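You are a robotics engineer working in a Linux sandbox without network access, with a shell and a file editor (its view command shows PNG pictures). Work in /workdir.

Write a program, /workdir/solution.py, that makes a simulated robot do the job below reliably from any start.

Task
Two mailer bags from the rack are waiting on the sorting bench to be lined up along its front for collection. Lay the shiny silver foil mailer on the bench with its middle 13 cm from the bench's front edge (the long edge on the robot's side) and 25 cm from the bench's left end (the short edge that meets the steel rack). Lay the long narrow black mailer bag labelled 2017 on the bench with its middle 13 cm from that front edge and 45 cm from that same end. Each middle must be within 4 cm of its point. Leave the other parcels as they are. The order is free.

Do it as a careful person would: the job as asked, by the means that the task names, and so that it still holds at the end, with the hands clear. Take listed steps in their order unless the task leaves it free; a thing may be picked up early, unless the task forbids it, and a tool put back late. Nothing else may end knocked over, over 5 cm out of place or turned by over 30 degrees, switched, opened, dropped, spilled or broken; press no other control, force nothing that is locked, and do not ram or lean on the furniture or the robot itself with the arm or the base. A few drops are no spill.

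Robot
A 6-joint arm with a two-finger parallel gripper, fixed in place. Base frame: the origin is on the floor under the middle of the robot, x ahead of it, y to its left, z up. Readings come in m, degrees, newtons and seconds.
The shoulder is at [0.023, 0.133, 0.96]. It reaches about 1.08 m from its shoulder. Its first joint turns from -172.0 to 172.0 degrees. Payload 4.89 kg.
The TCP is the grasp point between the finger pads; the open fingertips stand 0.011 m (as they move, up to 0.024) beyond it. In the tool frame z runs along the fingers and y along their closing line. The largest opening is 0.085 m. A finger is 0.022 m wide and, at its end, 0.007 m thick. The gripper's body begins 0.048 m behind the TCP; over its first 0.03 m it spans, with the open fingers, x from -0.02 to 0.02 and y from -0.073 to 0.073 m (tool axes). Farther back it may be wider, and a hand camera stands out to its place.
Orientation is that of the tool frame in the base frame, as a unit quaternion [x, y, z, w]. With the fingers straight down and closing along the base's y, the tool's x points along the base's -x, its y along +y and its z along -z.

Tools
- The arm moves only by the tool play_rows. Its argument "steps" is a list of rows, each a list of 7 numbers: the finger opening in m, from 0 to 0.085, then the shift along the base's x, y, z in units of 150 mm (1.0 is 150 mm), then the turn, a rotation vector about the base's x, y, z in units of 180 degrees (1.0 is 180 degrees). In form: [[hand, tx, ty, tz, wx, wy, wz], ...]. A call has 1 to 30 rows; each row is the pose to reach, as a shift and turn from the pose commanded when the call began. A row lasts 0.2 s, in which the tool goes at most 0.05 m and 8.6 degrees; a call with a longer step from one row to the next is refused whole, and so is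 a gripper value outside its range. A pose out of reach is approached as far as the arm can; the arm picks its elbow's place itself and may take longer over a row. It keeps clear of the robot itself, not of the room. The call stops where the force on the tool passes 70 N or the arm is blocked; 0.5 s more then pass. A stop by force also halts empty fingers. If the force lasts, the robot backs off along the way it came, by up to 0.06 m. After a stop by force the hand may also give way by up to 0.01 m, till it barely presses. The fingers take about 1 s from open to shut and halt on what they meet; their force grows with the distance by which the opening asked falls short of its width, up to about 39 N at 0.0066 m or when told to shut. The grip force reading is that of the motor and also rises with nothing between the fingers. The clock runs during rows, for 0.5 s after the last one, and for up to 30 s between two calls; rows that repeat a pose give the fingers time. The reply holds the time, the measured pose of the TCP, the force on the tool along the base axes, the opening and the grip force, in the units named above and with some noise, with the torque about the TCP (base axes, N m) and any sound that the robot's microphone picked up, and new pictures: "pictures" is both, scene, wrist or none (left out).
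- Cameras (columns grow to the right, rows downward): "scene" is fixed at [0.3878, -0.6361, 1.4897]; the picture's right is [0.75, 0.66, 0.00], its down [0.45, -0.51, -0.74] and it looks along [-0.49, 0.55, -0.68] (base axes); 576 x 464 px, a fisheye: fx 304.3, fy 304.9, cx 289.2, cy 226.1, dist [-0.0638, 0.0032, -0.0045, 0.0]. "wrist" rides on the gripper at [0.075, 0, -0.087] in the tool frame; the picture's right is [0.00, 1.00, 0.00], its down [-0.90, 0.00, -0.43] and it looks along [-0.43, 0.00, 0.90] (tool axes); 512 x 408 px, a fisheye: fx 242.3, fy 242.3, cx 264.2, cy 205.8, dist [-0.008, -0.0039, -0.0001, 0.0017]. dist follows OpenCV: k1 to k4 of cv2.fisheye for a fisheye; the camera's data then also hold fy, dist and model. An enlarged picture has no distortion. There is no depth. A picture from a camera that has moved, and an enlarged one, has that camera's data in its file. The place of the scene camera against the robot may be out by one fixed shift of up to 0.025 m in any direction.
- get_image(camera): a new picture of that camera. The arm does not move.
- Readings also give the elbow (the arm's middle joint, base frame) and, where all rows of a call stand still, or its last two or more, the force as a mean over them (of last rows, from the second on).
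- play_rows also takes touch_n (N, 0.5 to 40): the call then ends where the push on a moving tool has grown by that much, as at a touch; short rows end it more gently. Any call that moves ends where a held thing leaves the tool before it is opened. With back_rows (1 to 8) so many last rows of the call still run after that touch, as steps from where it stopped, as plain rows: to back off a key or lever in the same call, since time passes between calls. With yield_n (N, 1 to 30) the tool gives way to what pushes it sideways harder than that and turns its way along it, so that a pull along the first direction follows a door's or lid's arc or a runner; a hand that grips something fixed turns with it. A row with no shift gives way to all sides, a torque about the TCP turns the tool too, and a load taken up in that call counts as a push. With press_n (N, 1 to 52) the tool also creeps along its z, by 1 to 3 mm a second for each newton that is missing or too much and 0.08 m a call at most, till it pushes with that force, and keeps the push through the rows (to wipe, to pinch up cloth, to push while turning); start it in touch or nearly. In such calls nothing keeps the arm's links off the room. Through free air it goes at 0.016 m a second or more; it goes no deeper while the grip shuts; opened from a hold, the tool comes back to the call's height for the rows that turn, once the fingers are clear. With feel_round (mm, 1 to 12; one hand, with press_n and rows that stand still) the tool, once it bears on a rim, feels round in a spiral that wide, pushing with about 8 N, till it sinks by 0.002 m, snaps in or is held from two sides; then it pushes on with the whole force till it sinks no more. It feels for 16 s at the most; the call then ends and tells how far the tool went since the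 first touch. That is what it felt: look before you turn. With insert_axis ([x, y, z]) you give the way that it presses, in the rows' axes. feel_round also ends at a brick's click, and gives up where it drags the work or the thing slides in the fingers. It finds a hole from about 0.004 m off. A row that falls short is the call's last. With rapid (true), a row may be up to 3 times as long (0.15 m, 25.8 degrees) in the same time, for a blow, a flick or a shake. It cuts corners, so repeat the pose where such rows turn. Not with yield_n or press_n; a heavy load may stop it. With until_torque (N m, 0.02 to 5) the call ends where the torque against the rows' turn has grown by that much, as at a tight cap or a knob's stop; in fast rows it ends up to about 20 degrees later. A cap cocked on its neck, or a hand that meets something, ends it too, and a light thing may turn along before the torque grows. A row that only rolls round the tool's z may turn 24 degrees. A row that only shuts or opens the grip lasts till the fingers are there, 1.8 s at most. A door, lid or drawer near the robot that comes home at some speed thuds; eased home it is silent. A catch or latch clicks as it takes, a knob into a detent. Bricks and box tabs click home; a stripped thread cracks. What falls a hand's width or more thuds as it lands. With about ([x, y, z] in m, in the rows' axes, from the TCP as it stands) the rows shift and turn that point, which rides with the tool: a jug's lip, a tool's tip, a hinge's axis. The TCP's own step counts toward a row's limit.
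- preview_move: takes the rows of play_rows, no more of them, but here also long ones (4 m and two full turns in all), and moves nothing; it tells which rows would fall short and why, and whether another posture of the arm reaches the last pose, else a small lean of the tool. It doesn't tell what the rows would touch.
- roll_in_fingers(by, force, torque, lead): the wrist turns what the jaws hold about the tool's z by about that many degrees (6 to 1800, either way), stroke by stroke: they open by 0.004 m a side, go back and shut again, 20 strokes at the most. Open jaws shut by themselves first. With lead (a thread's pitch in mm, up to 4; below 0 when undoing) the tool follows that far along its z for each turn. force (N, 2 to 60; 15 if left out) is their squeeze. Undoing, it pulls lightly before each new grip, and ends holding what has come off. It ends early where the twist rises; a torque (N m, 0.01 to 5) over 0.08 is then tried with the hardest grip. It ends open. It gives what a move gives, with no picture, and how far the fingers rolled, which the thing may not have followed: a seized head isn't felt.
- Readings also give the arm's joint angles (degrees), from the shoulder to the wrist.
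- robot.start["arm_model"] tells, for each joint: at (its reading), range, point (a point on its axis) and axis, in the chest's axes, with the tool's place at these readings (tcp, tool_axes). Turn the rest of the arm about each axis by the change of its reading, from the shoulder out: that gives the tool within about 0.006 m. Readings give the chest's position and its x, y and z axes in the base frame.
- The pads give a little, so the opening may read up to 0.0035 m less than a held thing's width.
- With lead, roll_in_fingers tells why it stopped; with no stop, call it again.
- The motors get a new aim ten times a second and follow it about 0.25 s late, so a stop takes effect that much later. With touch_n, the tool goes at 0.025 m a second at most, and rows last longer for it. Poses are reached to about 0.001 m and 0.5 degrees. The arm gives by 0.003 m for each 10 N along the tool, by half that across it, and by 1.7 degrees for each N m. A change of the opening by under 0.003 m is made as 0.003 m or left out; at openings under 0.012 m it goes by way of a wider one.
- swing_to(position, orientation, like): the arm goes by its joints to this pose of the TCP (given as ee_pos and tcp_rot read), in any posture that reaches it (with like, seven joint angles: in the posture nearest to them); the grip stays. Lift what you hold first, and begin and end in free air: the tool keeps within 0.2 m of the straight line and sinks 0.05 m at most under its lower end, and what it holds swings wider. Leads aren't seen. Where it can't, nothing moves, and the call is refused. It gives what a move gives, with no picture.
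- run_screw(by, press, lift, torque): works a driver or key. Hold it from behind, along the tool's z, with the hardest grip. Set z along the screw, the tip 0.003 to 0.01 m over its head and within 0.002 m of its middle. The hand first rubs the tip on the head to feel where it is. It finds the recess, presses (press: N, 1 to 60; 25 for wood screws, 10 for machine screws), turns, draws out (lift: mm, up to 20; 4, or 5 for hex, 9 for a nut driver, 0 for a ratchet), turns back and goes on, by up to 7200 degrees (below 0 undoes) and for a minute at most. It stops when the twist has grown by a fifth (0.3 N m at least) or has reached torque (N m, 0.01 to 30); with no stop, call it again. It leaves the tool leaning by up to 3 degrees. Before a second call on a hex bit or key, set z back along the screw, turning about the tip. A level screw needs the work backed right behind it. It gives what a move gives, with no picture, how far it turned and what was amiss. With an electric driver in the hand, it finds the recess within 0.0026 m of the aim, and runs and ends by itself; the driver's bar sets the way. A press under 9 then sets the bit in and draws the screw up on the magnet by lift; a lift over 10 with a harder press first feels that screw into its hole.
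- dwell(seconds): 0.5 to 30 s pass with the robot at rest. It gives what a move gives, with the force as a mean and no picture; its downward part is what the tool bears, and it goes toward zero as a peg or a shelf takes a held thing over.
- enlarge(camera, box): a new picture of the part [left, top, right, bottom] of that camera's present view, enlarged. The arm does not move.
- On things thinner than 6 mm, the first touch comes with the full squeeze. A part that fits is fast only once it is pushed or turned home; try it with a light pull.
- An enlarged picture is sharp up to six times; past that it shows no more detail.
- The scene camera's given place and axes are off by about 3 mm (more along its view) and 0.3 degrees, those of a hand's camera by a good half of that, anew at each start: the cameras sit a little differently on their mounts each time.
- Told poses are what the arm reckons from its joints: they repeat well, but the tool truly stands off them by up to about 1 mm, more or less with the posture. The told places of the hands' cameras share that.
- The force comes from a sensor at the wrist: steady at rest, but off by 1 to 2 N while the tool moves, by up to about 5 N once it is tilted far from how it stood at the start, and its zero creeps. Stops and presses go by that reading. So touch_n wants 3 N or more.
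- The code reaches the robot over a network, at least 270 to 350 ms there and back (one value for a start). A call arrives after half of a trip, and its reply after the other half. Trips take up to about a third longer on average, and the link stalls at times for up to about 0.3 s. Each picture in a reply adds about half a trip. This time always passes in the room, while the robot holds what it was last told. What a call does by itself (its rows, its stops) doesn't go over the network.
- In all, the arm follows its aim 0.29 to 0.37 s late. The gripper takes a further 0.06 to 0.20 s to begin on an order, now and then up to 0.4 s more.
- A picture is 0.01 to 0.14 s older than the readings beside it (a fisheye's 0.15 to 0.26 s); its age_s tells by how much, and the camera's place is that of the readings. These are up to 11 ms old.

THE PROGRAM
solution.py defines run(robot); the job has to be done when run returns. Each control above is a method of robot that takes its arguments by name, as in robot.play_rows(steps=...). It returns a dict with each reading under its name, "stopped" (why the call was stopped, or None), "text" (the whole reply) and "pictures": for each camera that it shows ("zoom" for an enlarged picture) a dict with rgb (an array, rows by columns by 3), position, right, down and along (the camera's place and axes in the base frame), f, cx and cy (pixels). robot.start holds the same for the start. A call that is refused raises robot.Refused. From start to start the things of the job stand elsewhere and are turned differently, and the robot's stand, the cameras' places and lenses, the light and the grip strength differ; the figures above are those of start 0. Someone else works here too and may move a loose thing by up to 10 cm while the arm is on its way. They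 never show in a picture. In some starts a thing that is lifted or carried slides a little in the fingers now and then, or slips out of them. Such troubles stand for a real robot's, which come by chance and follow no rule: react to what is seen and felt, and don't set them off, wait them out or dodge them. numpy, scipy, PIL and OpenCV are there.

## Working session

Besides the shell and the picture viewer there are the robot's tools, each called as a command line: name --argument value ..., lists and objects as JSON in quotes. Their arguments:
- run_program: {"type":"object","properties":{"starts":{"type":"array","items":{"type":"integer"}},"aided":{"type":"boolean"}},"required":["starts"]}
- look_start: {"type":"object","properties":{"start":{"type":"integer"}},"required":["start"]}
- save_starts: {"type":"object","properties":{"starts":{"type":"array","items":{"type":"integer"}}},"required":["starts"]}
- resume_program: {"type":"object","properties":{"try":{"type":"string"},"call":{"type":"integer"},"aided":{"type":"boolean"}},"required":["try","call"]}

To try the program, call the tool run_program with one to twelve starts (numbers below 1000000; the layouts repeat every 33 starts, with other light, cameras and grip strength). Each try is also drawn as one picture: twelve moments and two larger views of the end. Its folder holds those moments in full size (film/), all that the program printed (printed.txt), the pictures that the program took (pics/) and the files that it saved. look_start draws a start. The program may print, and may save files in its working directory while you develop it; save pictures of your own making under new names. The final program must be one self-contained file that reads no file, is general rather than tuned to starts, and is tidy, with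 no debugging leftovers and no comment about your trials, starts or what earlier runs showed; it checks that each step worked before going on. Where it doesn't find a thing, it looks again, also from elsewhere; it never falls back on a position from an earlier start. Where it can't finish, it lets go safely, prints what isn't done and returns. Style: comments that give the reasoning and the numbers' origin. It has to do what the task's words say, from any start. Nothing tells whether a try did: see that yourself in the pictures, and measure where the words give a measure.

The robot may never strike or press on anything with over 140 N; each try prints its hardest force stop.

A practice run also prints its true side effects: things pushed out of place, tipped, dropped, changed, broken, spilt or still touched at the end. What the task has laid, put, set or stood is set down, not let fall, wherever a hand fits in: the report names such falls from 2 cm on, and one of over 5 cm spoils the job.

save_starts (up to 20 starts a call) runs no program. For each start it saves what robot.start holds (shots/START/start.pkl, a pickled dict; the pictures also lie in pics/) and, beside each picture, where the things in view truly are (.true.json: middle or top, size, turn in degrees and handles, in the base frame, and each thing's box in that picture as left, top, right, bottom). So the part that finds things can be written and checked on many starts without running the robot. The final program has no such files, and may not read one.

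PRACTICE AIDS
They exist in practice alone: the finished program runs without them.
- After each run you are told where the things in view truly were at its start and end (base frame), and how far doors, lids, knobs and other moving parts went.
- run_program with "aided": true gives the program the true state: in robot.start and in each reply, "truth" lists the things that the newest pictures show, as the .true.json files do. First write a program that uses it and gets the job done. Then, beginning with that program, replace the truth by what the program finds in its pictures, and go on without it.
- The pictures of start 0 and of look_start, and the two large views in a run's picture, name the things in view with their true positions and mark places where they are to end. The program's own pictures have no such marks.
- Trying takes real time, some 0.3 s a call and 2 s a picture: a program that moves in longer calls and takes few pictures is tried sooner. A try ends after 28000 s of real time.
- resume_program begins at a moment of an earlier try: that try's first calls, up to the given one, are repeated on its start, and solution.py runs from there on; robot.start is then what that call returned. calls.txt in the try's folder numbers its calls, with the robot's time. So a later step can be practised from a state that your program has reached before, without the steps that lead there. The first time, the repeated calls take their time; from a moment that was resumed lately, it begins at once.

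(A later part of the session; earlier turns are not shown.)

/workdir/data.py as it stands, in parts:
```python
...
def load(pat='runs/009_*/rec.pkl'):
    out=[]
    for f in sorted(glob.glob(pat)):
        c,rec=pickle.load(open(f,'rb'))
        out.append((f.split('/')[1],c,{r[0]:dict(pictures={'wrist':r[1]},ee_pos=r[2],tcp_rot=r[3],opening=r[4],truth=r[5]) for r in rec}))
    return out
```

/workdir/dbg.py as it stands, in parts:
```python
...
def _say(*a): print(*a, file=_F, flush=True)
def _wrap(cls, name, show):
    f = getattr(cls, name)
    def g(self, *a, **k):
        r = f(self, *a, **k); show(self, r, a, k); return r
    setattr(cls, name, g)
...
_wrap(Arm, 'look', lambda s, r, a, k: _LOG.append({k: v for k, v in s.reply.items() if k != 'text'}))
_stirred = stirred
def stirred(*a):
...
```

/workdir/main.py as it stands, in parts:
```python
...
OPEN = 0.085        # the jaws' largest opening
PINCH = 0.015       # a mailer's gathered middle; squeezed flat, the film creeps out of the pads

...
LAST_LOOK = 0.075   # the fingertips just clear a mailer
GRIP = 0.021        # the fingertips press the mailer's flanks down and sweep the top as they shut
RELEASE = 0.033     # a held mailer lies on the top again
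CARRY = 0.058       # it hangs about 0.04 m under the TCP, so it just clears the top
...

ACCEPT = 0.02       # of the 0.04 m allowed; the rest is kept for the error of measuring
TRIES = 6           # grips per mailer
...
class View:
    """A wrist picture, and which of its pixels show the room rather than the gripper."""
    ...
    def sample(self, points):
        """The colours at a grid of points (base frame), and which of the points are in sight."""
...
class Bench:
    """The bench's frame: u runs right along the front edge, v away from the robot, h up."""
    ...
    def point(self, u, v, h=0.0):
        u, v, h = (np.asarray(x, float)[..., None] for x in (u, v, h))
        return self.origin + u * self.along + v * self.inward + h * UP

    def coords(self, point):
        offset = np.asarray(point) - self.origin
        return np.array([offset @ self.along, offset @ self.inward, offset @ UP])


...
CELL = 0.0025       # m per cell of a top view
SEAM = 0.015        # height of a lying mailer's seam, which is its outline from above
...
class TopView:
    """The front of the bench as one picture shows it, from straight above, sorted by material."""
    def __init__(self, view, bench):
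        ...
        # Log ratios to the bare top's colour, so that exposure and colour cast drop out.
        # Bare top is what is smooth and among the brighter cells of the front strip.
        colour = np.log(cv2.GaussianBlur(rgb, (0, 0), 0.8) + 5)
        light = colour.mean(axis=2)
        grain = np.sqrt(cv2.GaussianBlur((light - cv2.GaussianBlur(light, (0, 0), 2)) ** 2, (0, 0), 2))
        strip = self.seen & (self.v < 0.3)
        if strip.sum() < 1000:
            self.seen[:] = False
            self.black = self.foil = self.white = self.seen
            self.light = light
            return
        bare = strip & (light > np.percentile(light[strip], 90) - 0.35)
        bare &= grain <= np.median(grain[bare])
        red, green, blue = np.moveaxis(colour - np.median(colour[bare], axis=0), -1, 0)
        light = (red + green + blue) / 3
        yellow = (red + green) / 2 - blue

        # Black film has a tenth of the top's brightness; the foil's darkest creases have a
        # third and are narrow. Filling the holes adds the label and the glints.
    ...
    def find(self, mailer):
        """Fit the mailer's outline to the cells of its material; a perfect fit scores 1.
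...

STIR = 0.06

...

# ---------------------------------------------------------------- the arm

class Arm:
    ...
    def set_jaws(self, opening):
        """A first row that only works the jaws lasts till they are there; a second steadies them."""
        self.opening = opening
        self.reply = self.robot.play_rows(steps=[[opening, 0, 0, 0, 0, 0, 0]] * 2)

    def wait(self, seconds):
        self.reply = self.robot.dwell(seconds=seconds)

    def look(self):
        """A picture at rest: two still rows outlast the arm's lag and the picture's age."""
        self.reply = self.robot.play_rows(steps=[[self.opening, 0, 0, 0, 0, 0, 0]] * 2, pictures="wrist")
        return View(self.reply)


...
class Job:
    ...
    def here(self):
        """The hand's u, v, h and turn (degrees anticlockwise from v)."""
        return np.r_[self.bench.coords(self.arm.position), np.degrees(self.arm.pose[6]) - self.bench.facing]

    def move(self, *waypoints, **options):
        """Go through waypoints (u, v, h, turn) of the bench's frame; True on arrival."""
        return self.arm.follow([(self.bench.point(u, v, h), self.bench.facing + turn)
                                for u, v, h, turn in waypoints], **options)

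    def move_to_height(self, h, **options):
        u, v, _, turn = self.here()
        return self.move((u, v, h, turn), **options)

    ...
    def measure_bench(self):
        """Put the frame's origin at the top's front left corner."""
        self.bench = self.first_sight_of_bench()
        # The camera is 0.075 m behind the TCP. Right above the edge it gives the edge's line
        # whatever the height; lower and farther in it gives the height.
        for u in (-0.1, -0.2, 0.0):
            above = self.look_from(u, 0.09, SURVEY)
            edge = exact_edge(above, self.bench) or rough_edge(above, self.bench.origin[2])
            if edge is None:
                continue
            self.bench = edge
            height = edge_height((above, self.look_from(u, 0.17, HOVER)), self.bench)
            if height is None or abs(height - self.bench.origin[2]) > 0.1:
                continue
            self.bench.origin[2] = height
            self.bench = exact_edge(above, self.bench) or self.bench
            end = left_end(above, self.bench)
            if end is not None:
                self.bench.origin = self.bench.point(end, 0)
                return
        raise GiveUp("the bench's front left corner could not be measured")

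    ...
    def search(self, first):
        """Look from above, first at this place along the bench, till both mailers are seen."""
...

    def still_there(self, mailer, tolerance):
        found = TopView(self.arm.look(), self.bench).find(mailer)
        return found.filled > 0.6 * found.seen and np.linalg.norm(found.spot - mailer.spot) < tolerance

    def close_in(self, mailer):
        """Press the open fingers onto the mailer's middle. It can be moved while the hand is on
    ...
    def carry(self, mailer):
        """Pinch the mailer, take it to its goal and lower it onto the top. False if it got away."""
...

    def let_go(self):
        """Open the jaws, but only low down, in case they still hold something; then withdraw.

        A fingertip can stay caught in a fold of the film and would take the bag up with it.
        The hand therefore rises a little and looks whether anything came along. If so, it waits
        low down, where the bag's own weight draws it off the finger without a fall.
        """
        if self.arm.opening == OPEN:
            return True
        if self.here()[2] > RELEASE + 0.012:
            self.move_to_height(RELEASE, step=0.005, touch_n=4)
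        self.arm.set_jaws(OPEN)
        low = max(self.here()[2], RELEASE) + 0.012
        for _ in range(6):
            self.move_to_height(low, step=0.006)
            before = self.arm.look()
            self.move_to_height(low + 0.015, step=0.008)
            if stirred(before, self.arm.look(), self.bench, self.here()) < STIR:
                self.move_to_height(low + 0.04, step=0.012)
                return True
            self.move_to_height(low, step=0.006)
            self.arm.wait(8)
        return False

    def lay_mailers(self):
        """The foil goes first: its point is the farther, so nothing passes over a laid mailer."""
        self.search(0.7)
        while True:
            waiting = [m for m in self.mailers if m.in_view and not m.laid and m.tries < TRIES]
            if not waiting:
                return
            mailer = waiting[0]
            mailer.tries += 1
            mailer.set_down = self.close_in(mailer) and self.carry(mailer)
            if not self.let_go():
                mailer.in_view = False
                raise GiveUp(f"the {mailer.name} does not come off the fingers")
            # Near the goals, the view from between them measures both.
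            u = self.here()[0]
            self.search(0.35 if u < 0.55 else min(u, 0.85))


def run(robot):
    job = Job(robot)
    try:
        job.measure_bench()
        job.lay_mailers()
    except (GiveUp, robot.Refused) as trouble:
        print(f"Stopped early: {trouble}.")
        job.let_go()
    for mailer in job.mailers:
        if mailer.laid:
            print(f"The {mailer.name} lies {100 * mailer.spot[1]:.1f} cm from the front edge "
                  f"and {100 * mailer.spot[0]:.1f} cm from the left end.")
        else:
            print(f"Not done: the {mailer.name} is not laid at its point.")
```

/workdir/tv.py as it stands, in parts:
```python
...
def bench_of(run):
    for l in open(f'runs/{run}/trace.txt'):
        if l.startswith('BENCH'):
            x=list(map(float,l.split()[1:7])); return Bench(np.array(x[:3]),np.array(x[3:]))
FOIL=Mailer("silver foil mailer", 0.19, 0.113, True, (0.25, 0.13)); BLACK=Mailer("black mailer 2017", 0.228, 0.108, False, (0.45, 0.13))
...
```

View /workdir/pics/a.png

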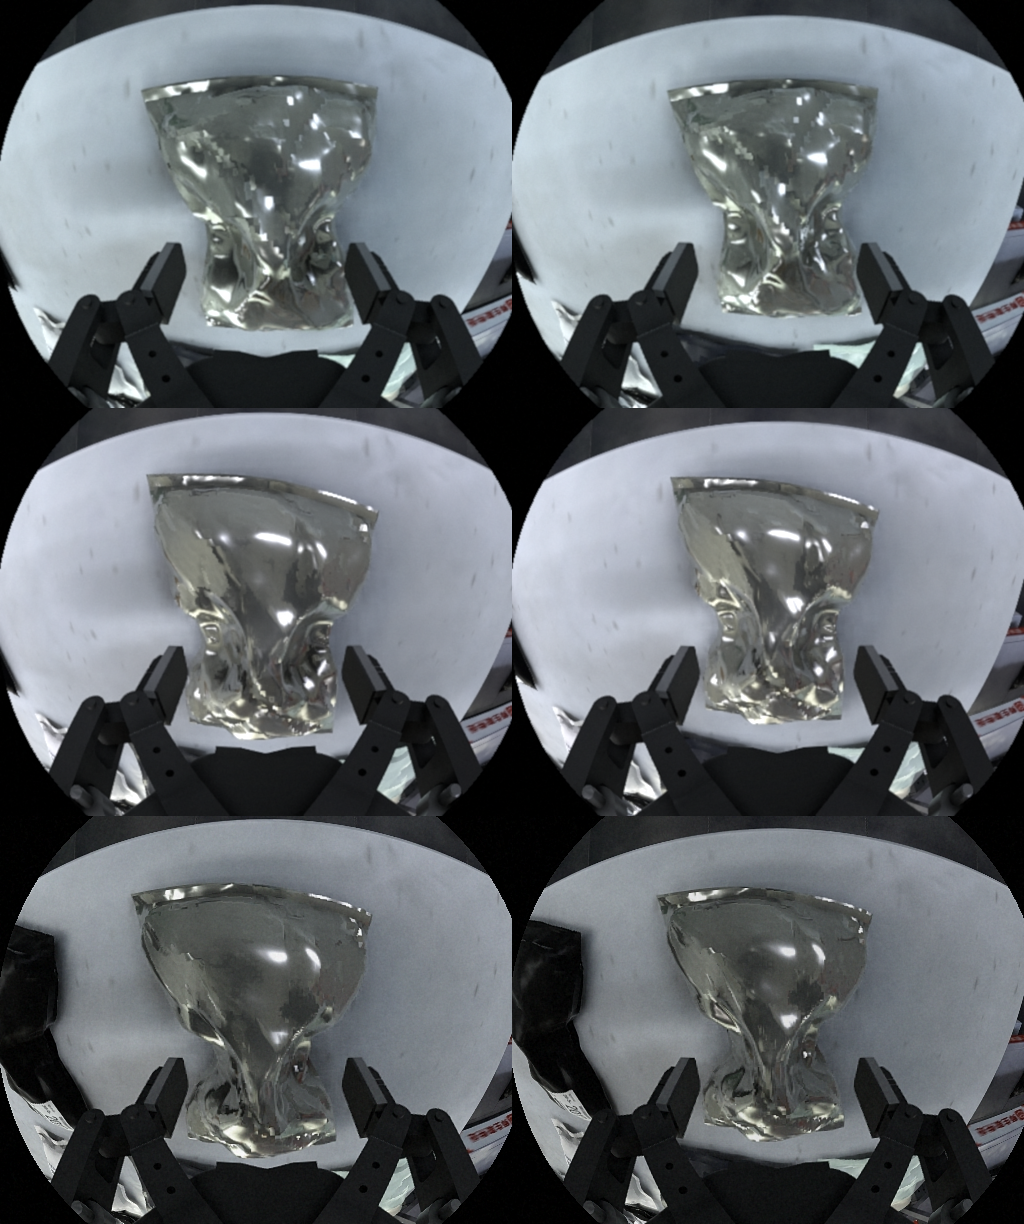

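```bash
cd /workdir && cat > t9.py <<'E'
import json,cv2,numpy as np,pickle,glob,copy
from main import *
from tv import bench_of
def sil(view,bench,hand):
    steps = np.arange(-0.13, 0.13, CELL)
    u, v = np.meshgrid(hand[0] + steps, hand[1] + steps)
    rgb, seen = view.sample(bench.point(u, v, SEAM))
    seen&=v>0.025
    light=np.log(rgb.mean(axis=2)+5)
    light=cv2.morphologyEx(cv2.GaussianBlur(light,(0,0),0.8),cv2.MORPH_OPEN,cv2.getStructuringElement(cv2.MORPH_ELLIPSE,(9,9)))
    top=np.percentile(light[seen],90)
    return np.clip((top-light-0.15)/0.2,0,1),seen
def stir2(a,b,bench,hand):
    (f,s),(g,t)=sil(a,bench,hand),sil(b,bench,hand); s=s&t
    return np.abs(f-g)[s].sum()/np.maximum(f,g)[s].sum(),np.hstack([f*s,g*s])
tiles=[]
for run in sorted(glob.glob('runs/014*')):
    run=run[5:]; b=bench_of(run); L=pickle.load(open(f'runs/{run}/log.pkl','rb')); out=[];kind=None;last=None
    for l in open(f'runs/{run}/trace.txt'):
        if l.startswith('CARRY'): kind=l[6]; n=0
        if l.startswith('STIR'):
            n+=1
            if n>2: continue
            i=int(l.split()[1]); A,B=View(L[i-1]),View(L[i]); hand=b.coords(L[i]['ee_pos'])
            x,im=stir2(A,B,b,hand); C=copy.copy(B); C.rgb=A.rgb
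            out.append(f'{kind} {x:.3f}/{stir2(A,C,b,hand)[0]:.2f}')
            if n==1: tiles.append(im)
    print(run,out)
b=Bench(np.array([0.206,0.8413,0.7794]),np.array([0.71,0.7042,0]))
L=pickle.load(open('runs/010_start4/log.pkl','rb'))
V=[]
for n,z in zip((86,88,90,92,93,94),(.8155,.8226,.8329,.8429,.8527,.8631)):
    j=json.load(open(f'runs/011_start4/pics/0{n}_wrist.json'))
    cam=dict(L[0]['pictures']['wrist']); cam.update({k:j[k] for k in ('position','right','down','along')})
    cam['rgb']=cv2.imread(f'runs/011_start4/pics/0{n}_wrist.png')[...,::-1]
    V.append(View(dict(pictures={'wrist':cam},ee_pos=np.array([.6155,.6134,z]),tcp_rot=[-0.382,0.924,-0.003,0.003],opening=.0848)))
print([round(stir2(V[i],V[j],b,[.45,.13])[0],3) for i,j in ((0,1),(1,2),(2,3),(0,2),(1,3),(3,4),(4,5))])
tiles.append(stir2(V[1],V[3],b,[.45,.13])[1])
while len(tiles)%6: tiles.append(tiles[0]*0)
cv2.imwrite('pics/a.png',255*np.vstack([np.hstack(tiles[i:i+6]) for i in range(0,len(tiles),6)]))
E
python3 t9.py; grep -v "^    find" runs/014_start39/trace.txt | cut -c1-120 | sed -n 22,75p
```

```text
014_start33 ['s 0.062/0.16', 's 0.073/0.17']
014_start34 ['s 0.039/0.17', 's 0.039/0.17', 'b 0.030/0.08']
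014_start35 ['s 0.090/0.19', 's 0.079/0.18', 'b 0.037/0.13']
014_start36 ['s 0.054/0.14', 's 0.052/0.14']
014_start37 ['s 0.045/0.14', 'b 0.032/0.12']
014_start38 ['s 0.030/0.15', 'b 0.039/0.14']
014_start39 ['s 0.045/0.17', 'b 0.032/0.13', 'b 0.032/0.12', 's 0.058/0.13', 's 0.056/0.13']
014_start40 ['s 0.047/0.15', 'b 0.043/0.15']
014_start41 ['s 0.097/0.16', 's 0.096/0.17']
014_start42 ['s 0.062/0.15', 's 0.071/0.17', 'b 0.026/0.10']
014_start43 ['s 0.082/0.17', 's 0.064/0.19']
014_start44 ['s 0.042/0.14', 's 0.037/0.17', 'b 0.040/0.14']
[np.float32(0.041), np.float32(0.133), np.float32(0.115), np.float32(0.118), np.float32(0.206), np.float32(0.162), np.float32(0.029)]
  move  t65.8 at[351 100 300   0] ln0 op85.3 gf0.0 Fz-0.1  
  move  t70.8 at[648 126 170   0] ln0 op85.3 gf0.0 Fz0.0  
  move  t75.0 at[644 127  75   2] ln0 op85.3 gf0.0 Fz0.3  
  move  t80.2 at[644 128  25   2] ln0 op87.2 gf3.3 Fz8.1  
CLOSE_IN black mailer 2017 True
  HOLD True t85.8 at[644 128  31   2] ln1 op16.8 gf12.4 Fz15.49  
  move  t88.1 at[644 128  48   2] ln0 op16.5 gf6.9 Fz-1.5  
  HOLD True t88.1 at[644 128  48   2] ln0 op16.5 gf6.9 Fz-1.5  
  move  t91.3 at[450 129  58   0] ln0 op15.5 gf4.9 Fz-0.8  
  HOLD True t91.3 at[450 129  58   0] ln0 op15.5 gf4.9 Fz-0.8  
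  move FALSE t93.5 at[450 131  41   0] ln0 op15.5 gf4.2 Fz2.4 stopped in row 5: the force on the tool changed by as much
  HOLD True t93.5 at[450 131  41   0] ln0 op15.5 gf4.2 Fz2.4 stopped in row 5: the force on the tool changed by as much 
CARRY black mailer 2017 True
  move  t97.6 at[450 130  52   0] ln0 op84.8 gf0.1 Fz-0.4  
  move  t100.8 at[450 130  67   0] ln0 op84.8 gf0.1 Fz-0.2  
STIR 14 0.016
  move  t104.1 at[450 130  93   0] ln0 op84.8 gf0.0 Fz-0.1  
  move  t105.5 at[450 130 170   0] ln0 op84.8 gf0.1 Fz-0.4  
  move  t107.5 at[350 100 299   0] ln0 op84.8 gf0.0 Fz-0.1  
  move  t111.8 at[471 132 170 -10] ln0 op84.8 gf0.1 Fz0.4  
  move  t116.0 at[461 130  75  -4] ln0 op84.8 gf0.0 Fz0.2  
  move  t121.2 at[460 130  21  -4] ln0 op84.8 gf0.1 Fz0.5  
CLOSE_IN black mailer 2017 True
  HOLD True t128.0 at[461 132  31  -4] ln1 op16.0 gf8.4 Fz13.19  
  move  t130.3 at[461 130  48  -4] ln0 op14.7 gf6.1 Fz-1.6  
  HOLD True t130.3 at[461 130  48  -4] ln0 op14.7 gf6.1 Fz-1.6  
  move  t131.9 at[450 130  58   0] ln0 op14.7 gf5.2 Fz-1.0  
  HOLD True t131.9 at[450 130  58   0] ln0 op14.7 gf5.2 Fz-1.0  
  move  t133.9 at[450 130  34   0] ln0 op14.7 gf5.5 Fz0.6  
  HOLD True t133.9 at[450 130  34   0] ln0 op14.7 gf5.5 Fz0.6  
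CARRY black mailer 2017 True
  move  t138.1 at[450 130  45   0] ln0 op85.3 gf0.1 Fz-0.1  
  move  t141.2 at[450 130  61   0] ln0 op85.3 gf0.0 Fz-0.6  
STIR 20 0.022
  move  t144.5 at[450 130  86   0] ln0 op85.3 gf0.1 Fz-0.5  
  move  t146.2 at[450 130 170   0] ln0 op85.3 gf0.0 Fz-0.5  
  move  t148.2 at[350 100 300   0] ln0 op85.3 gf0.0 Fz0.1  
  move  t152.3 at[270 133 170   2] ln0 op85.3 gf0.0 Fz0.2  
  move  t156.6 at[266 132  75   2] ln0 op85.3 gf0.0 Fz0.4  
  move  t161.7 at[266 133  21   2] ln0 op85.3 gf0.1 Fz0.1  
CLOSE_IN silver foil mailer True
  HOLD True t167.8 at[267 135  31   2] ln0 op15.2 gf5.7 Fz13.08  
  move  t169.4 at[266 132  48   2] ln0 op14.7 gf4.0 Fz-0.8  
  HOLD True t169.4 at[266 132  48   2] ln0 op14.7 gf4.0 Fz-0.8  
  move  t170.9 at[249 130  58   0] ln0 op14.7 gf3.9 Fz-0.8  
  HOLD True t170.9 at[249 130  58   0] ln0 op14.7 gf3.9 Fz-0.8  
  move  t172.9 at[251 130  33   0] ln0 op14.7 gf4.3 Fz0.4  
  HOLD True t172.9 at[251 130  33   0] ln0 op14.7 gf4.3 Fz0.4  
CARRY silver foil mailer True
  move  t177.0 at[251 130  45   0] ln0 op84.8 gf0.0 Fz-0.4  
  move  t180.1 at[251 130  60   0] ln0 op84.8 gf0.0 Fz-0.3  
STIR 26 0.097
  move  t183.4 at[251 130  46   0] ln0 op84.8 gf0.1 Fz0.1  
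  move  t193.5 at[251 130  45   0] ln0 op84.8 gf0.0 Fz0.5  [ WARN:0@2.414] global loadsave.cpp:1063 imwrite_ Unsupported depth image for selected encoder is fallbacked to CV_8U.
```

View /workdir/pics/a.png

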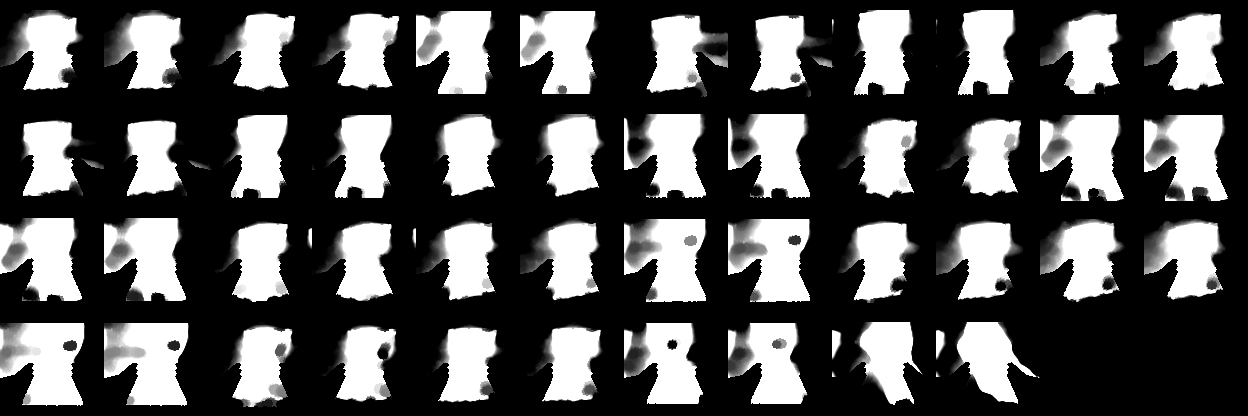

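```bash
cd /workdir && cat > t10.py <<'E'
import json,cv2,numpy as np,pickle,glob,copy
from main import *
from tv import bench_of,FOIL,BLACK
for run in sorted(glob.glob('runs/014*')):
    run=run[5:]; b=bench_of(run); L=pickle.load(open(f'runs/{run}/log.pkl','rb')); out=[];kind=None;last=None
    for l in open(f'runs/{run}/trace.txt'):
        if l.startswith('CARRY'): kind=l[6]; n=0
        if l.startswith('STIR'):
            n+=1
            if n>1: continue
            i=int(l.split()[1]); m=copy.copy(FOIL if kind=='s' else BLACK); m.spot=np.array(m.goal)
            fs=[TopView(View(L[k]),b).find(m) for k in (i-1,i)]
            out.append(kind+' '+' '.join(f'{np.round((f.spot-m.goal)*1000).astype(int)}{f.turn}/{f.score:.2f}' for f in fs))
    print(run,out)
E
python3 t10.py; cat > score.py <<'E'
"""bench errors from traces, using the layout's truth (start % 33)"""
import sys,glob,json,numpy as np
U=np.array([1,-1,0])/2**.5; V=np.array([1,1,0])/2**.5
def corner(s):
    for f in glob.glob(f'shots/{s%33}/**/*.true.json',recursive=True):
        j=json.load(open(f)); j=j if isinstance(j,list) else j.get('things',j)
        for t in j:
            if t['name']=='sorting bench front': return np.array(t.get('top',t.get('centre')))-.85*U-.13*V
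if __name__=='__main__':
  for run in sorted(glob.glob(f'runs/{sys.argv[1]}*')):
    s=int(run.split('start')[1]); c=corner(s)
    for l in open(run+'/trace.txt'):
        if l.startswith('BENCH') and c is not None:
            x=np.array(list(map(float,l.split()[1:7]))); o,i=x[:3],x[3:]; a=np.cross(i,[0,0,1]); p=o+.35*a+.13*i-c
            print(s,'err u,v,z mm',np.round([p@U*1000-350,p@V*1000-130,(o[2]-.78)*1000],1),'angle',round(np.degrees(np.arctan2(i[1],i[0]))-45,2))
E
python3 score.py 014
```

```text
014_start33 ['s [1 5]0/0.83 [1 3]0/0.84']
014_start34 ['s [14  0]10/0.92 [14 -2]8/0.93', 'b [-12  -7]4/0.85 [-12  -2]2/0.90']
014_start35 ['s [-4  8]2/0.91 [-3  5]0/0.92', 'b [ -1 -32]0/0.72 [ -7 -20]6/0.82']
014_start36 ['s [1 3]0/0.90 [1 3]0/0.91']
014_start37 ['s [-8  5]-4/0.84 [-11   5]-2/0.88', 'b [ -3 -22]6/0.79 [ -5 -12]8/0.84']
014_start38 ['s [ 7 -2]-6/0.84 [ 7 -2]-6/0.86', 'b [ -1 -30]0/0.77 [ -2 -12]0/0.85']
014_start39 ['s [19  8]2/0.88 [19  5]2/0.89', 'b [ 13 -15]-6/0.75 [15 -7]-8/0.78', 'b [  6 -30]-10/0.66 [  3 -35]-10/0.67', 's [6 3]2/0.92 [6 5]2/0.95']
014_start40 ['s [4 5]-4/0.89 [4 3]-2/0.90', 'b [14 -2]0/0.86 [18  5]4/0.92']
014_start41 ['s [-6  5]0/0.91 [-5  3]0/0.89']
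014_start42 ['s [-6  3]0/0.91 [-3  3]-2/0.93', 'b [11 -2]4/0.87 [19  8]8/0.94']
014_start43 ['s [9 5]8/0.93 [9 3]8/0.94']
014_start44 ['s [7 5]2/0.87 [9 3]0/0.87', 'b [-10  -2]-4/0.86 [-8  8]0/0.96']
33 err u,v,z mm [ 3.4  5.4 -1.4] angle -0.08
34 err u,v,z mm [ 4.5  2.9 -0.3] angle 0.08
35 err u,v,z mm [ 2.1  5.3 -6.1] angle -0.06
36 err u,v,z mm [ 6.9  6.8 -5.2] angle 0.01
37 err u,v,z mm [ 5.   5.8 -3.6] angle -0.09
38 err u,v,z mm [ 5.3  7.5 -1.9] angle -0.09
39 err u,v,z mm [ 7.1  6.9 -3.6] angle -0.28
40 err u,v,z mm [ 6.3  5.4 -1. ] angle 0.07
41 err u,v,z mm [ 4.9  7.1 -8.1] angle -0.15
42 err u,v,z mm [ 3.   6.1 -3. ] angle 0.07
43 err u,v,z mm [ 6.1  4.2 -6.2] angle 0.06
44 err u,v,z mm [ 6.1  5.5 -3.3] angle 0.12
```

```bash
cd /workdir && python3 - <<'E'
s=open('main.py').read()
old=s[s.index('STIR = 0.06'):s.index('# ---------------------------------------------------------------- the arm')]
s=s.replace(old,'')
s=s.replace('''            self.black = self.foil = self.white = self.seen
            self.light = light
''','''            self.black = self.foil = self.white = self.seen
''').replace('''        self.light = light
''','')
s=s.replace('ACCEPT = 0.02       # of','ACCEPT = 0.025      # of')
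s=s.replace('''                self.bench.origin = self.bench.point(end, 0)
''','''                # The top's edges are rounded, so that its bright face ends 5 mm inside them
                # and its outline stands 3 mm under it.
                self.bench.origin = self.bench.point(end - 0.005, -0.005, 0.003)
''')
s=s.replace('''    def still_there(self, mailer, tolerance):
        found = TopView(self.arm.look(), self.bench).find(mailer)
''','''    def glance(self, mailer):
        return TopView(self.arm.look(), self.bench).find(mailer)

    def still_there(self, mailer, tolerance):
        found = self.glance(mailer)
''')
old=s[s.index('    def let_go(self):'):s.index('def run(robot):')]
new='''    def let_go(self):
        """Open the jaws, but only low down, in case they still hold something."""
        if self.arm.opening < OPEN:
            if self.here()[2] > RELEASE + 0.012:
                self.move_to_height(RELEASE, step=0.005, touch_n=4)
            self.arm.set_jaws(OPEN)

    def withdraw(self, mailer):
        """Take the opened hand off the mailer. False if the mailer clung to it.

        A fingertip can stay caught in a fold of the film and would take the bag up with it.
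        So the hand first steps 0.03 m aside, just over the bag, and looks whether it follows.
        If so, it waits low down while the bag's own weight draws it off the finger.
        """
        u, v, h, turn = self.here()
        low = max(h, RELEASE) + 0.013
        side = np.array([np.cos(np.radians(turn)), np.sin(np.radians(turn))])
        for waits in range(5):
            self.move((u, v, low, turn), step=0.008)
            if waits:
                self.arm.wait(8)
            before = self.glance(mailer)
            self.move((u, v, low + 0.013, turn), (*((u, v) + 0.03 * side), low + 0.013, turn), step=0.01)
            after = self.glance(mailer)
            if after.score < 0.3 or (after.spot - before.spot) @ side < 0.015:
                break
        self.move_to_height(low + 0.05, step=0.012)
        return waits == 0

    def lay(self, mailer):
        """One go at taking the mailer to its goal; True if the hand set it down there."""
        if not self.close_in(mailer):
            return False
        carried = self.carry(mailer)
        self.let_go()
        return self.withdraw(mailer) and carried

    def lay_mailers(self):
        """The foil goes first: its point is the farther, so nothing passes over a laid mailer."""
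        self.search(0.7)
        while True:
            waiting = [m for m in self.mailers if m.in_view and not m.laid and m.tries < TRIES]
            if not waiting:
                return
            mailer = waiting[0]
            mailer.tries += 1
            mailer.set_down = False
            mailer.set_down = self.lay(mailer)
            # Near the goals, the view from between them measures both.
            u = self.here()[0]
            self.search(0.35 if u < 0.55 else min(u, 0.85))


'''
s=s.replace(old,new)
open('main.py','w').write(s)
d=open('dbg.py').read()
d=d[:d.index('_stirred = stirred')]+"_wrap(Job, 'withdraw', lambda s, r, a, k: _say('WITHDRAW', a[0].name, r))\n"+d[d.index('def run(robot):'):]
open('dbg.py','w').write(d)
E
cat main.py dbg.py > solution.py; python3 -c "import solution"; rm -f trace.txt
```

```text
(no output)
```

run_program --starts '[45,46,47,48,49,50,51,52,53,54,55,56]'

```text
start 45: the program ran to its end; ended at 104 s after 47 calls; force stops 0; side effects: none; picture: runs/015_start45/film.png
truly, at the start (base frame, m): foil mailer middle [0.813, 0.333, 0.799], turned 33.0 degrees; sorting bench front top [0.824, 0.329, 0.78], turned -45.0 degrees; mailer bag middle [0.686, 0.469, 0.805], turned 45.0 degrees
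truly, at the end (base frame, m): foil mailer middle [0.399, 0.757, 0.795]; sorting bench front top [0.824, 0.329, 0.78], turned -45.0 degrees; mailer bag middle [0.552, 0.601, 0.797]; mailer bag middle [0.633, 0.868, 0.809], turned -45.0 degrees; mailer bag middle [0.792, 0.738, 0.807], turned -45.0 degrees
The silver foil mailer lies 13.3 cm from the front edge and 25.1 cm from the left end.
The black mailer 2017 lies 12.5 cm from the front edge and 46.4 cm from the left end.

start 46: the program ran to its end; ended at 103 s after 47 calls; force stops 0; side effects: none; picture: runs/015_start46/film.png
truly, at the start (base frame, m): foil mailer middle [0.94, 0.326, 0.799], turned 130.0 degrees; sorting bench front top [0.93, 0.293, 0.78], turned -45.0 degrees; mailer bag middle [0.792, 0.433, 0.805], turned 45.0 degrees
truly, at the end (base frame, m): foil mailer middle [0.502, 0.723, 0.795]; sorting bench front top [0.93, 0.293, 0.78], turned -45.0 degrees; mailer bag middle [0.657, 0.567, 0.796]; mailer bag middle [0.739, 0.833, 0.809], turned -45.0 degrees; mailer bag middle [0.899, 0.702, 0.807], turned -45.0 degrees
truly, parts that move: flat kitchen scale tare button slides from 0 (shut) to 2 (open) mm: -0 at the start, -0 to -0 on the way, -0 at the end
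The silver foil mailer lies 13.0 cm from the front edge and 24.5 cm from the left end.
The black mailer 2017 lies 13.0 cm from the front edge and 46.3 cm from the left end.

start 47: the program ran to its end; ended at 106 s after 47 calls; force stops 0; side effects: none; picture: runs/015_start47/film.png
truly, at the start (base frame, m): foil mailer middle [0.889, 0.263, 0.799], turned 121.0 degrees; sorting bench front top [0.894, 0.258, 0.78], turned -45.0 degrees; mailer bag middle [0.756, 0.398, 0.805], turned 45.0 degrees
truly, at the end (base frame, m): foil mailer middle [0.47, 0.687, 0.795]; sorting bench front top [0.894, 0.258, 0.78], turned -45.0 degrees; mailer bag middle [0.616, 0.544, 0.796]; mailer bag middle [0.703, 0.797, 0.809], turned -45.0 degrees; mailer bag middle [0.863, 0.667, 0.807], turned -45.0 degrees
truly, parts that move: flat kitchen scale tare button slides from 0 (shut) to 2 (open) mm: -0 at the start, -0 to -0 on the way, -0 at the end
The silver foil mailer lies 13.3 cm from the front edge and 24.7 cm from the left end.
The black mailer 2017 lies 13.3 cm from the front edge and 45.2 cm from the left end.

start 48: the program ran to its end; ended at 193 s after 81 calls; force stops 0; side effects: none; picture: runs/015_start48/film.png
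truly, at the start (base frame, m): foil mailer middle [0.867, 0.38, 0.799], turned 31.0 degrees; sorting bench front top [0.859, 0.364, 0.78], turned -45.0 degrees; mailer bag middle [0.721, 0.504, 0.805], turned 45.0 degrees
truly, at the end (base frame, m): foil mailer middle [0.433, 0.794, 0.795]; sorting bench front top [0.859, 0.364, 0.78], turned -45.0 degrees; mailer bag middle [0.576, 0.65, 0.796]; mailer bag middle [0.668, 0.903, 0.809], turned -45.0 degrees; mailer bag middle [0.828, 0.773, 0.807], turned -45.0 degrees
The silver foil mailer lies 13.0 cm from the front edge and 24.9 cm from the left end.
The black mailer 2017 lies 13.0 cm from the front edge and 44.9 cm from the left end.

start 49: the program ran to its end; ended at 106 s after 47 calls; force stops 0; side effects: none; picture: runs/015_start49/film.png
truly, at the start (base frame, m): foil mailer middle [0.868, 0.292, 0.799], turned 48.0 degrees; mailer bag middle [0.721, 0.433, 0.805], turned 45.0 degrees
truly, at the end (base frame, m): foil mailer middle [0.436, 0.719, 0.795]; sorting bench front top [0.859, 0.293, 0.78], turned -45.0 degrees; mailer bag middle [0.58, 0.573, 0.796]; mailer bag middle [0.668, 0.833, 0.809], turned -45.0 degrees; mailer bag middle [0.828, 0.702, 0.807], turned -45.0 degrees
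The silver foil mailer lies 13.0 cm from the front edge and 24.9 cm from the left end.
The black mailer 2017 lies 12.8 cm from the front edge and 45.4 cm from the left end.

start 50: the program ran to its end; ended at 99 s after 45 calls; force stops 0; side effects: none; picture: runs/015_start50/film.png
truly, at the start (base frame, m): foil mailer middle [0.876, 0.254, 0.799], turned -48.0 degrees; sorting bench front top [0.894, 0.258, 0.78], turned -45.0 degrees; mailer bag middle [0.756, 0.398, 0.805], turned 45.0 degrees
truly, at the end (base frame, m): foil mailer middle [0.471, 0.689, 0.795]; sorting bench front top [0.894, 0.258, 0.78], turned -45.0 degrees; mailer bag middle [0.612, 0.543, 0.796]; mailer bag middle [0.703, 0.797, 0.809], turned -45.0 degrees; mailer bag middle [0.863, 0.667, 0.807], turned -45.0 degrees
The silver foil mailer lies 13.8 cm from the front edge and 24.8 cm from the left end.
The black mailer 2017 lies 13.3 cm from the front edge and 45.1 cm from the left end.

start 51: the program ran to its end; ended at 97 s after 44 calls; force stops 0; side effects: none; picture: runs/015_start51/film.png
truly, at the start (base frame, m): foil mailer middle [0.807, 0.34, 0.799], turned 52.0 degrees; sorting bench front top [0.824, 0.329, 0.78], turned -45.0 degrees; mailer bag middle [0.686, 0.469, 0.805], turned 45.0 degrees
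truly, at the end (base frame, m): foil mailer middle [0.402, 0.751, 0.795]; sorting bench front top [0.824, 0.329, 0.78], turned -45.0 degrees; mailer bag middle [0.543, 0.612, 0.796]; mailer bag middle [0.633, 0.868, 0.809], turned -45.0 degrees; mailer bag middle [0.793, 0.737, 0.807], turned -45.0 degrees
The silver foil mailer lies 12.8 cm from the front edge and 25.5 cm from the left end.
The black mailer 2017 lies 13.0 cm from the front edge and 45.2 cm from the left end.

start 52: the program ran to its end; ended at 176 s after 83 calls; force stops 0; side effects: none; picture: runs/015_start52/film.png
truly, at the start (base frame, m): foil mailer middle [0.827, 0.282, 0.799], turned 133.0 degrees; sorting bench front top [0.824, 0.258, 0.78], turned -45.0 degrees; mailer bag middle [0.686, 0.398, 0.805], turned 45.0 degrees
truly, at the end (base frame, m): foil mailer middle [0.393, 0.688, 0.797]; sorting bench front top [0.824, 0.258, 0.78], turned -45.0 degrees; mailer bag middle [0.544, 0.542, 0.796]; mailer bag middle [0.633, 0.797, 0.809], turned -45.0 degrees; mailer bag middle [0.792, 0.667, 0.807], turned -45.0 degrees
truly, parts that move: flat kitchen scale tare button slides from 0 (shut) to 2 (open) mm: -0 at the start, -0 to -0 on the way, -0 at the end
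The silver foil mailer lies 12.8 cm from the front edge and 24.4 cm from the left end.
The black mailer 2017 lies 13.0 cm from the front edge and 45.2 cm from the left end.

start 53: the program ran to its end; ended at 116 s after 54 calls; force stops 0; side effects: none; picture: runs/015_start53/film.png
truly, at the start (base frame, m): foil mailer middle [0.794, 0.281, 0.799], turned 152.0 degrees; mailer bag middle [0.65, 0.433, 0.805], turned 45.0 degrees
truly, at the end (base frame, m): foil mailer middle [0.373, 0.704, 0.794]; sorting bench front top [0.788, 0.293, 0.78], turned -45.0 degrees; mailer bag middle [0.502, 0.586, 0.796]; mailer bag middle [0.598, 0.833, 0.809], turned -45.0 degrees; mailer bag middle [0.757, 0.702, 0.807], turned -45.0 degrees
truly, parts that move: flat kitchen scale tare button slides from 0 (shut) to 2 (open) mm: -0 at the start, -0 to -0 on the way, -0 at the end
The silver foil mailer lies 12.5 cm from the front edge and 27.0 cm from the left end.
The black mailer 2017 lies 13.3 cm from the front edge and 44.3 cm from the left end.

start 54: the program ran to its end; ended at 121 s after 54 calls; force stops 0; side effects: none; picture: runs/015_start54/film.png
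truly, at the start (base frame, m): foil mailer middle [0.864, 0.298, 0.799], turned 45.0 degrees; sorting bench front top [0.859, 0.293, 0.78], turned -45.0 degrees; mailer bag middle [0.709, 0.428, 0.805], turned 90.0 degrees
truly, at the end (base frame, m): foil mailer middle [0.439, 0.716, 0.795]; sorting bench front top [0.859, 0.293, 0.78], turned -45.0 degrees; mailer bag middle [0.58, 0.573, 0.796]; mailer bag middle [0.668, 0.833, 0.809], turned -45.0 degrees; mailer bag middle [0.828, 0.702, 0.807], turned -45.0 degrees
The silver foil mailer lies 13.0 cm from the front edge and 25.4 cm from the left end.
The black mailer 2017 lies 12.8 cm from the front edge and 45.2 cm from the left end.

start 55: the program ran to its end; ended at 103 s after 47 calls; force stops 0; side effects: none; picture: runs/015_start55/film.png
truly, at the start (base frame, m): foil mailer middle [0.894, 0.328, 0.799], turned 124.0 degrees; sorting bench front top [0.859, 0.293, 0.78], turned -45.0 degrees; mailer bag middle [0.721, 0.433, 0.805], turned 45.0 degrees
truly, at the end (base frame, m): foil mailer middle [0.439, 0.718, 0.795]; sorting bench front top [0.859, 0.293, 0.78], turned -45.0 degrees; mailer bag middle [0.583, 0.574, 0.796]; mailer bag middle [0.668, 0.833, 0.809], turned -45.0 degrees; mailer bag middle [0.828, 0.702, 0.807], turned -45.0 degrees
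truly, parts that move: flat kitchen scale tare button slides from 0 (shut) to 2 (open) mm: -0 at the start, -0 to -0 on the way, -0 at the end
The silver foil mailer lies 13.0 cm from the front edge and 25.4 cm from the left end.
The black mailer 2017 lies 13.0 cm from the front edge and 45.6 cm from the left end.

start 56: the program ran to its end; ended at 100 s after 45 calls; force stops 0; side effects: none; picture: runs/015_start56/film.png
truly, at the start (base frame, m): foil mailer middle [0.903, 0.285, 0.799], turned -57.0 degrees; sorting bench front top [0.894, 0.258, 0.78], turned -45.0 degrees; mailer bag middle [0.756, 0.398, 0.805], turned 45.0 degrees
truly, at the end (base frame, m): foil mailer middle [0.485, 0.667, 0.795]; sorting bench front top [0.894, 0.258, 0.78], turned -45.0 degrees; mailer bag middle [0.618, 0.539, 0.796]; mailer bag middle [0.704, 0.797, 0.809], turned -45.0 degrees; mailer bag middle [0.863, 0.667, 0.807], turned -45.0 degrees
truly, parts that move: flat kitchen scale tare button slides from 0 (shut) to 2 (open) mm: -0 at the start, -0 to -0 on the way, -0 at the end
The silver foil mailer lies 13.0 cm from the front edge and 27.3 cm from the left end.
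The black mailer 2017 lies 13.3 cm from the front edge and 45.8 cm from the left end.
```

```bash
cd /workdir && python3 score.py 015; for s in 48 52; do echo == $s; grep -vE "^  move  |HOLD True" runs/015_start$s/trace.txt | cut -c1-110; done
```

```text
45 err u,v,z mm [-3.1 -0.9  0.3] angle -0.01
46 err u,v,z mm [ 1.9 -1.4  1.6] angle -0.07
47 err u,v,z mm [2.9 1.6 1.6] angle 0.01
49 err u,v,z mm [ 5.6 -1.6 -2.4] angle -0.12
50 err u,v,z mm [ 0.1  0.5 -1.5] angle 0.03
52 err u,v,z mm [-0.3 -4.1  1.8] angle 0.08
53 err u,v,z mm [-0.2  1.1 -1.6] angle -0.26
54 err u,v,z mm [ 0.4 -2.   2.3] angle 0.19
55 err u,v,z mm [3.9 0.5 1.5] angle 0.09
56 err u,v,z mm [ 2.8 -2.1 -2. ] angle -0.03
== 48
BENCH 0.1639 0.8759 0.782 0.7085 0.7057 0.0
    find silver [847 145] -16 sc0.61 sn1.00 fl0.98 lb0.170
    find black  [652 128] 4 sc0.54 sn1.00 fl0.94 lb0.058
    find silver [848 145] -16 sc0.94 sn1.00 fl0.97 lb0.059
    find black  [653 130] 0 sc0.94 sn1.00 fl0.97 lb0.061
    find silver [849 145] -18 sc0.94 sn1.00 fl0.97 lb0.060
    find silver [847 145] -16 sc0.70 sn0.79 fl0.75 lb0.054
CLOSE_IN silver foil mailer True
CARRY silver foil mailer True
    find silver [249 133] 2 sc0.90 sn0.96 fl0.93 lb0.094
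    find silver [252 130] 0 sc0.79 sn0.91 fl0.85 lb0.064
WITHDRAW silver foil mailer True
    find silver [247 130] 2 sc0.92 sn1.00 fl0.95 lb0.028
    find black  [652 130] 0 sc0.93 sn1.00 fl0.96 lb0.096
    find black  [649 125] 4 sc0.92 sn1.00 fl0.95 lb0.049
    find silver [267 130] 6 sc0.59 sn0.76 fl0.68 lb0.033
    find black  [650 110] 4 sc0.84 sn0.93 fl0.89 lb0.035
    find black  [656 135] 2 sc0.67 sn0.72 fl0.71 lb0.005
CLOSE_IN black mailer 2017 True
CARRY black mailer 2017 True
    find black  [476 115] 12 sc0.86 sn0.90 fl0.90 lb0.000
    find black  [498 133] 6 sc0.87 sn0.96 fl0.96 lb0.017
    find black  [480 118] 18 sc0.86 sn0.92 fl0.92 lb0.001
    find black  [512 128] 16 sc0.85 sn0.94 fl0.94 lb0.002
    find black  [483 123] 6 sc0.82 sn0.88 fl0.88 lb0.005
    find black  [501 135] 2 sc0.92 sn0.95 fl0.95 lb0.019
    find black  [479 140] 2 sc0.77 sn0.82 fl0.81 lb0.006
    find black  [481 145] 2 sc0.83 sn0.98 fl0.90 lb0.048
WITHDRAW black mailer 2017 False
    find silver [250 130] 2 sc0.92 sn1.00 fl0.95 lb0.022
    find black  [477 143] 6 sc0.87 sn0.99 fl0.94 lb0.095
    find black  [480 143] 4 sc0.88 sn1.00 fl0.95 lb0.057
    find silver [252 133] 2 sc0.91 sn1.00 fl0.96 lb0.033
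    find black  [472 135] 10 sc0.86 sn0.98 fl0.93 lb0.028
    find black  [481 148] 2 sc0.65 sn0.70 fl0.69 lb0.009
CLOSE_IN black mailer 2017 True
CARRY black mailer 2017 True
    find black  [442  93] 2 sc0.71 sn0.82 fl0.77 lb0.000
    find black  [443 118] 0 sc0.77 sn0.86 fl0.82 lb0.008
WITHDRAW black mailer 2017 True
    find silver [249 130] 2 sc0.92 sn1.00 fl0.95 lb0.020
    find black  [449 130] -4 sc0.87 sn1.00 fl0.94 lb0.064
== 52
BENCH 0.1277 0.764 0.7818 0.7061 0.7081 0.0
    find silver [834 153] -94 sc0.59 sn1.00 fl0.97 lb0.241
    find black  [647 125] 4 sc0.56 sn1.00 fl0.95 lb0.062
    find silver [829 153] -92 sc0.96 sn1.00 fl1.00 lb0.103
    find black  [647 130] 2 sc0.78 sn0.83 fl0.82 lb0.082
    find silver [840 153] 84 sc0.91 sn1.00 fl0.95 lb0.143
    find silver [840 150] -92 sc0.75 sn0.85 fl0.80 lb0.124
CLOSE_IN silver foil mailer True
CARRY silver foil mailer True
    find silver [263 128] -18 sc0.81 sn0.89 fl0.85 lb0.052
    find silver [263 125] -20 sc0.88 sn0.96 fl0.92 lb0.050
WITHDRAW silver foil mailer True
    find silver [264 125] -22 sc0.92 sn1.00 fl0.96 lb0.035
    find black  [651 130] 0 sc0.93 sn1.00 fl0.96 lb0.096
    find black  [646 125] 4 sc0.92 sn1.00 fl0.95 lb0.050
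    find silver [276 123] -16 sc0.60 sn0.73 fl0.69 lb0.021
    find black  [645 115] 4 sc0.87 sn0.96 fl0.91 lb0.039
    find black  [645 123] 6 sc0.72 sn0.76 fl0.75 lb0.000
CLOSE_IN black mailer 2017 True
CARRY black mailer 2017 True
    find black  [480 138] 10 sc0.80 sn0.86 fl0.84 lb0.059
    find black  [475 120] 14 sc0.81 sn0.93 fl0.87 lb0.014
WITHDRAW black mailer 2017 True
    find silver [263 125] -22 sc0.93 sn1.00 fl0.96 lb0.026
    find black  [481 130] 10 sc0.90 sn1.00 fl0.95 lb0.098
    find black  [483 130] 10 sc0.90 sn1.00 fl0.95 lb0.059
    find silver [268 128] -22 sc0.88 sn0.95 fl0.93 lb0.043
    find black  [477 125] 14 sc0.87 sn0.98 fl0.93 lb0.029
    find black  [482 138] 8 sc0.65 sn0.71 fl0.69 lb0.005
CLOSE_IN black mailer 2017 True
CARRY black mailer 2017 True
    find black  [441 133] 4 sc0.79 sn0.91 fl0.85 lb0.014
    find black  [446 120] 0 sc0.74 sn0.88 fl0.81 lb0.005
WITHDRAW black mailer 2017 True
    find silver [271 120] -26 sc0.87 sn1.00 fl0.93 lb0.025
    find black  [451 130] -4 sc0.87 sn1.00 fl0.95 lb0.074
    find silver [261 125] -20 sc0.91 sn1.00 fl0.95 lb0.020
    find black  [449 133] 0 sc0.40 sn0.66 fl0.56 lb0.007
    find silver [262 128] -20 sc0.91 sn1.00 fl0.95 lb0.109
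    find silver [265 128] -24 sc0.63 sn0.74 fl0.69 lb0.080
CLOSE_IN silver foil mailer True
CARRY silver foil mailer True
    find silver [244 135] -2 sc0.88 sn0.96 fl0.92 lb0.127
    find silver [252 130] -8 sc0.85 sn0.93 fl0.89 lb0.121
WITHDRAW silver foil mailer True
    find silver [244 128] 0 sc0.93 sn1.00 fl0.96 lb0.019
    find black  [452 130] -4 sc0.88 sn1.00 fl0.95 lb0.077
```

```bash
cd /workdir && cat > stats.py <<'E'
"""per-run summary of the pinches"""
import sys,glob,re,numpy as np
for pat in sys.argv[1:]:
  for run in sorted(glob.glob(f'runs/{pat}*')):
    T=open(run+'/trace.txt').read(); out=[]
    for m in re.finditer(r'CLOSE_IN (\w)[^\n]*True\n(.*?)WITHDRAW [^\n]*(True|False)',T,re.S):
        H=re.findall(r'HOLD \w+ t\S+ at\[[^\]]*\] ln(\d+) op(\S+) gf(\S+) Fz(\S+)',m[2]); ok='CARRY' in m[2] and re.search(r'CARRY.*True',m[2])
        F=re.findall(r'find \w+ +\[ *(-?\d+) +(-?\d+)\] (-?\d+)',m[2]); goal=250 if m[1]=='s' else 450
        out.append(f"{m[1]} ln{H[0][0]} gf{H[0][2]}>{H[-1][2]} Fz{float(H[0][3]):.0f} "+(f"du{int(F[-2][0])-goal:+d}/{F[-2][2]}" if ok else 'LOST')+('' if m[3]=='True' else f' SNAG{len(F)//2-1}'))
    print(run.split('start')[1],' | '.join(out), 'CIF' if re.search('CLOSE_IN.*False',T) else '')
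E
python3 stats.py 015; cat main.py dbg.py | sed 's/^PINCH = 0.015/PINCH = 0.021/; s/^GRIP = 0.021/GRIP = 0.028/; s/^RELEASE = 0.033/RELEASE = 0.040/' > solution.py
```

```text
45 s ln1 gf7.5>4.9 Fz10 du-1/0 | b ln1 gf18.9>4.7 Fz13 du+17/10 
46 s ln7 gf8.2>3.8 Fz11 du-3/2 | b ln1 gf6.7>4.2 Fz11 du+15/2 
47 s ln0 gf6.0>4.7 Fz10 du-2/2 | b ln1 gf8.9>5.5 Fz11 du-5/4 
48 s ln0 gf8.4>3.4 Fz9 du-1/2 | b ln1 gf16.6>9.3 Fz12 du+29/2 SNAG3 | b ln0 gf9.4>7.0 Fz4 du-8/2 
49 s ln0 gf8.2>4.0 Fz14 du+2/0 | b ln1 gf8.9>5.6 Fz14 du+3/4 
50 s ln1 gf9.9>5.3 Fz12 du-2/2 | b ln0 gf10.0>5.7 Fz14 du-6/4 
51 s ln1 gf9.8>2.2 Fz10 du+4/6 | b ln0 gf9.5>5.2 Fz11 du+2/2 
52 s ln0 gf9.3>2.8 Fz10 du+13/-18 | b ln1 gf15.1>11.6 Fz13 du+30/10 | b ln0 gf8.2>6.6 Fz6 du-9/4 | s ln0 gf5.4>3.8 Fz6 du-6/-2 
53 s ln1 gf9.6>3.9 Fz13 du+19/4 | b ln0 gf10.8>5.9 Fz13 du-16/6 
54 s ln0 gf7.4>4.8 Fz9 du+5/0 | b ln0 gf7.7>4.8 Fz9 du+0/-2 
55 s ln1 gf7.4>4.9 Fz8 du+0/4 | b ln1 gf6.9>6.2 Fz10 du+5/2 
56 s ln0 gf7.4>4.6 Fz13 du+23/0 | b ln1 gf9.5>5.1 Fz13 du-1/4 
```

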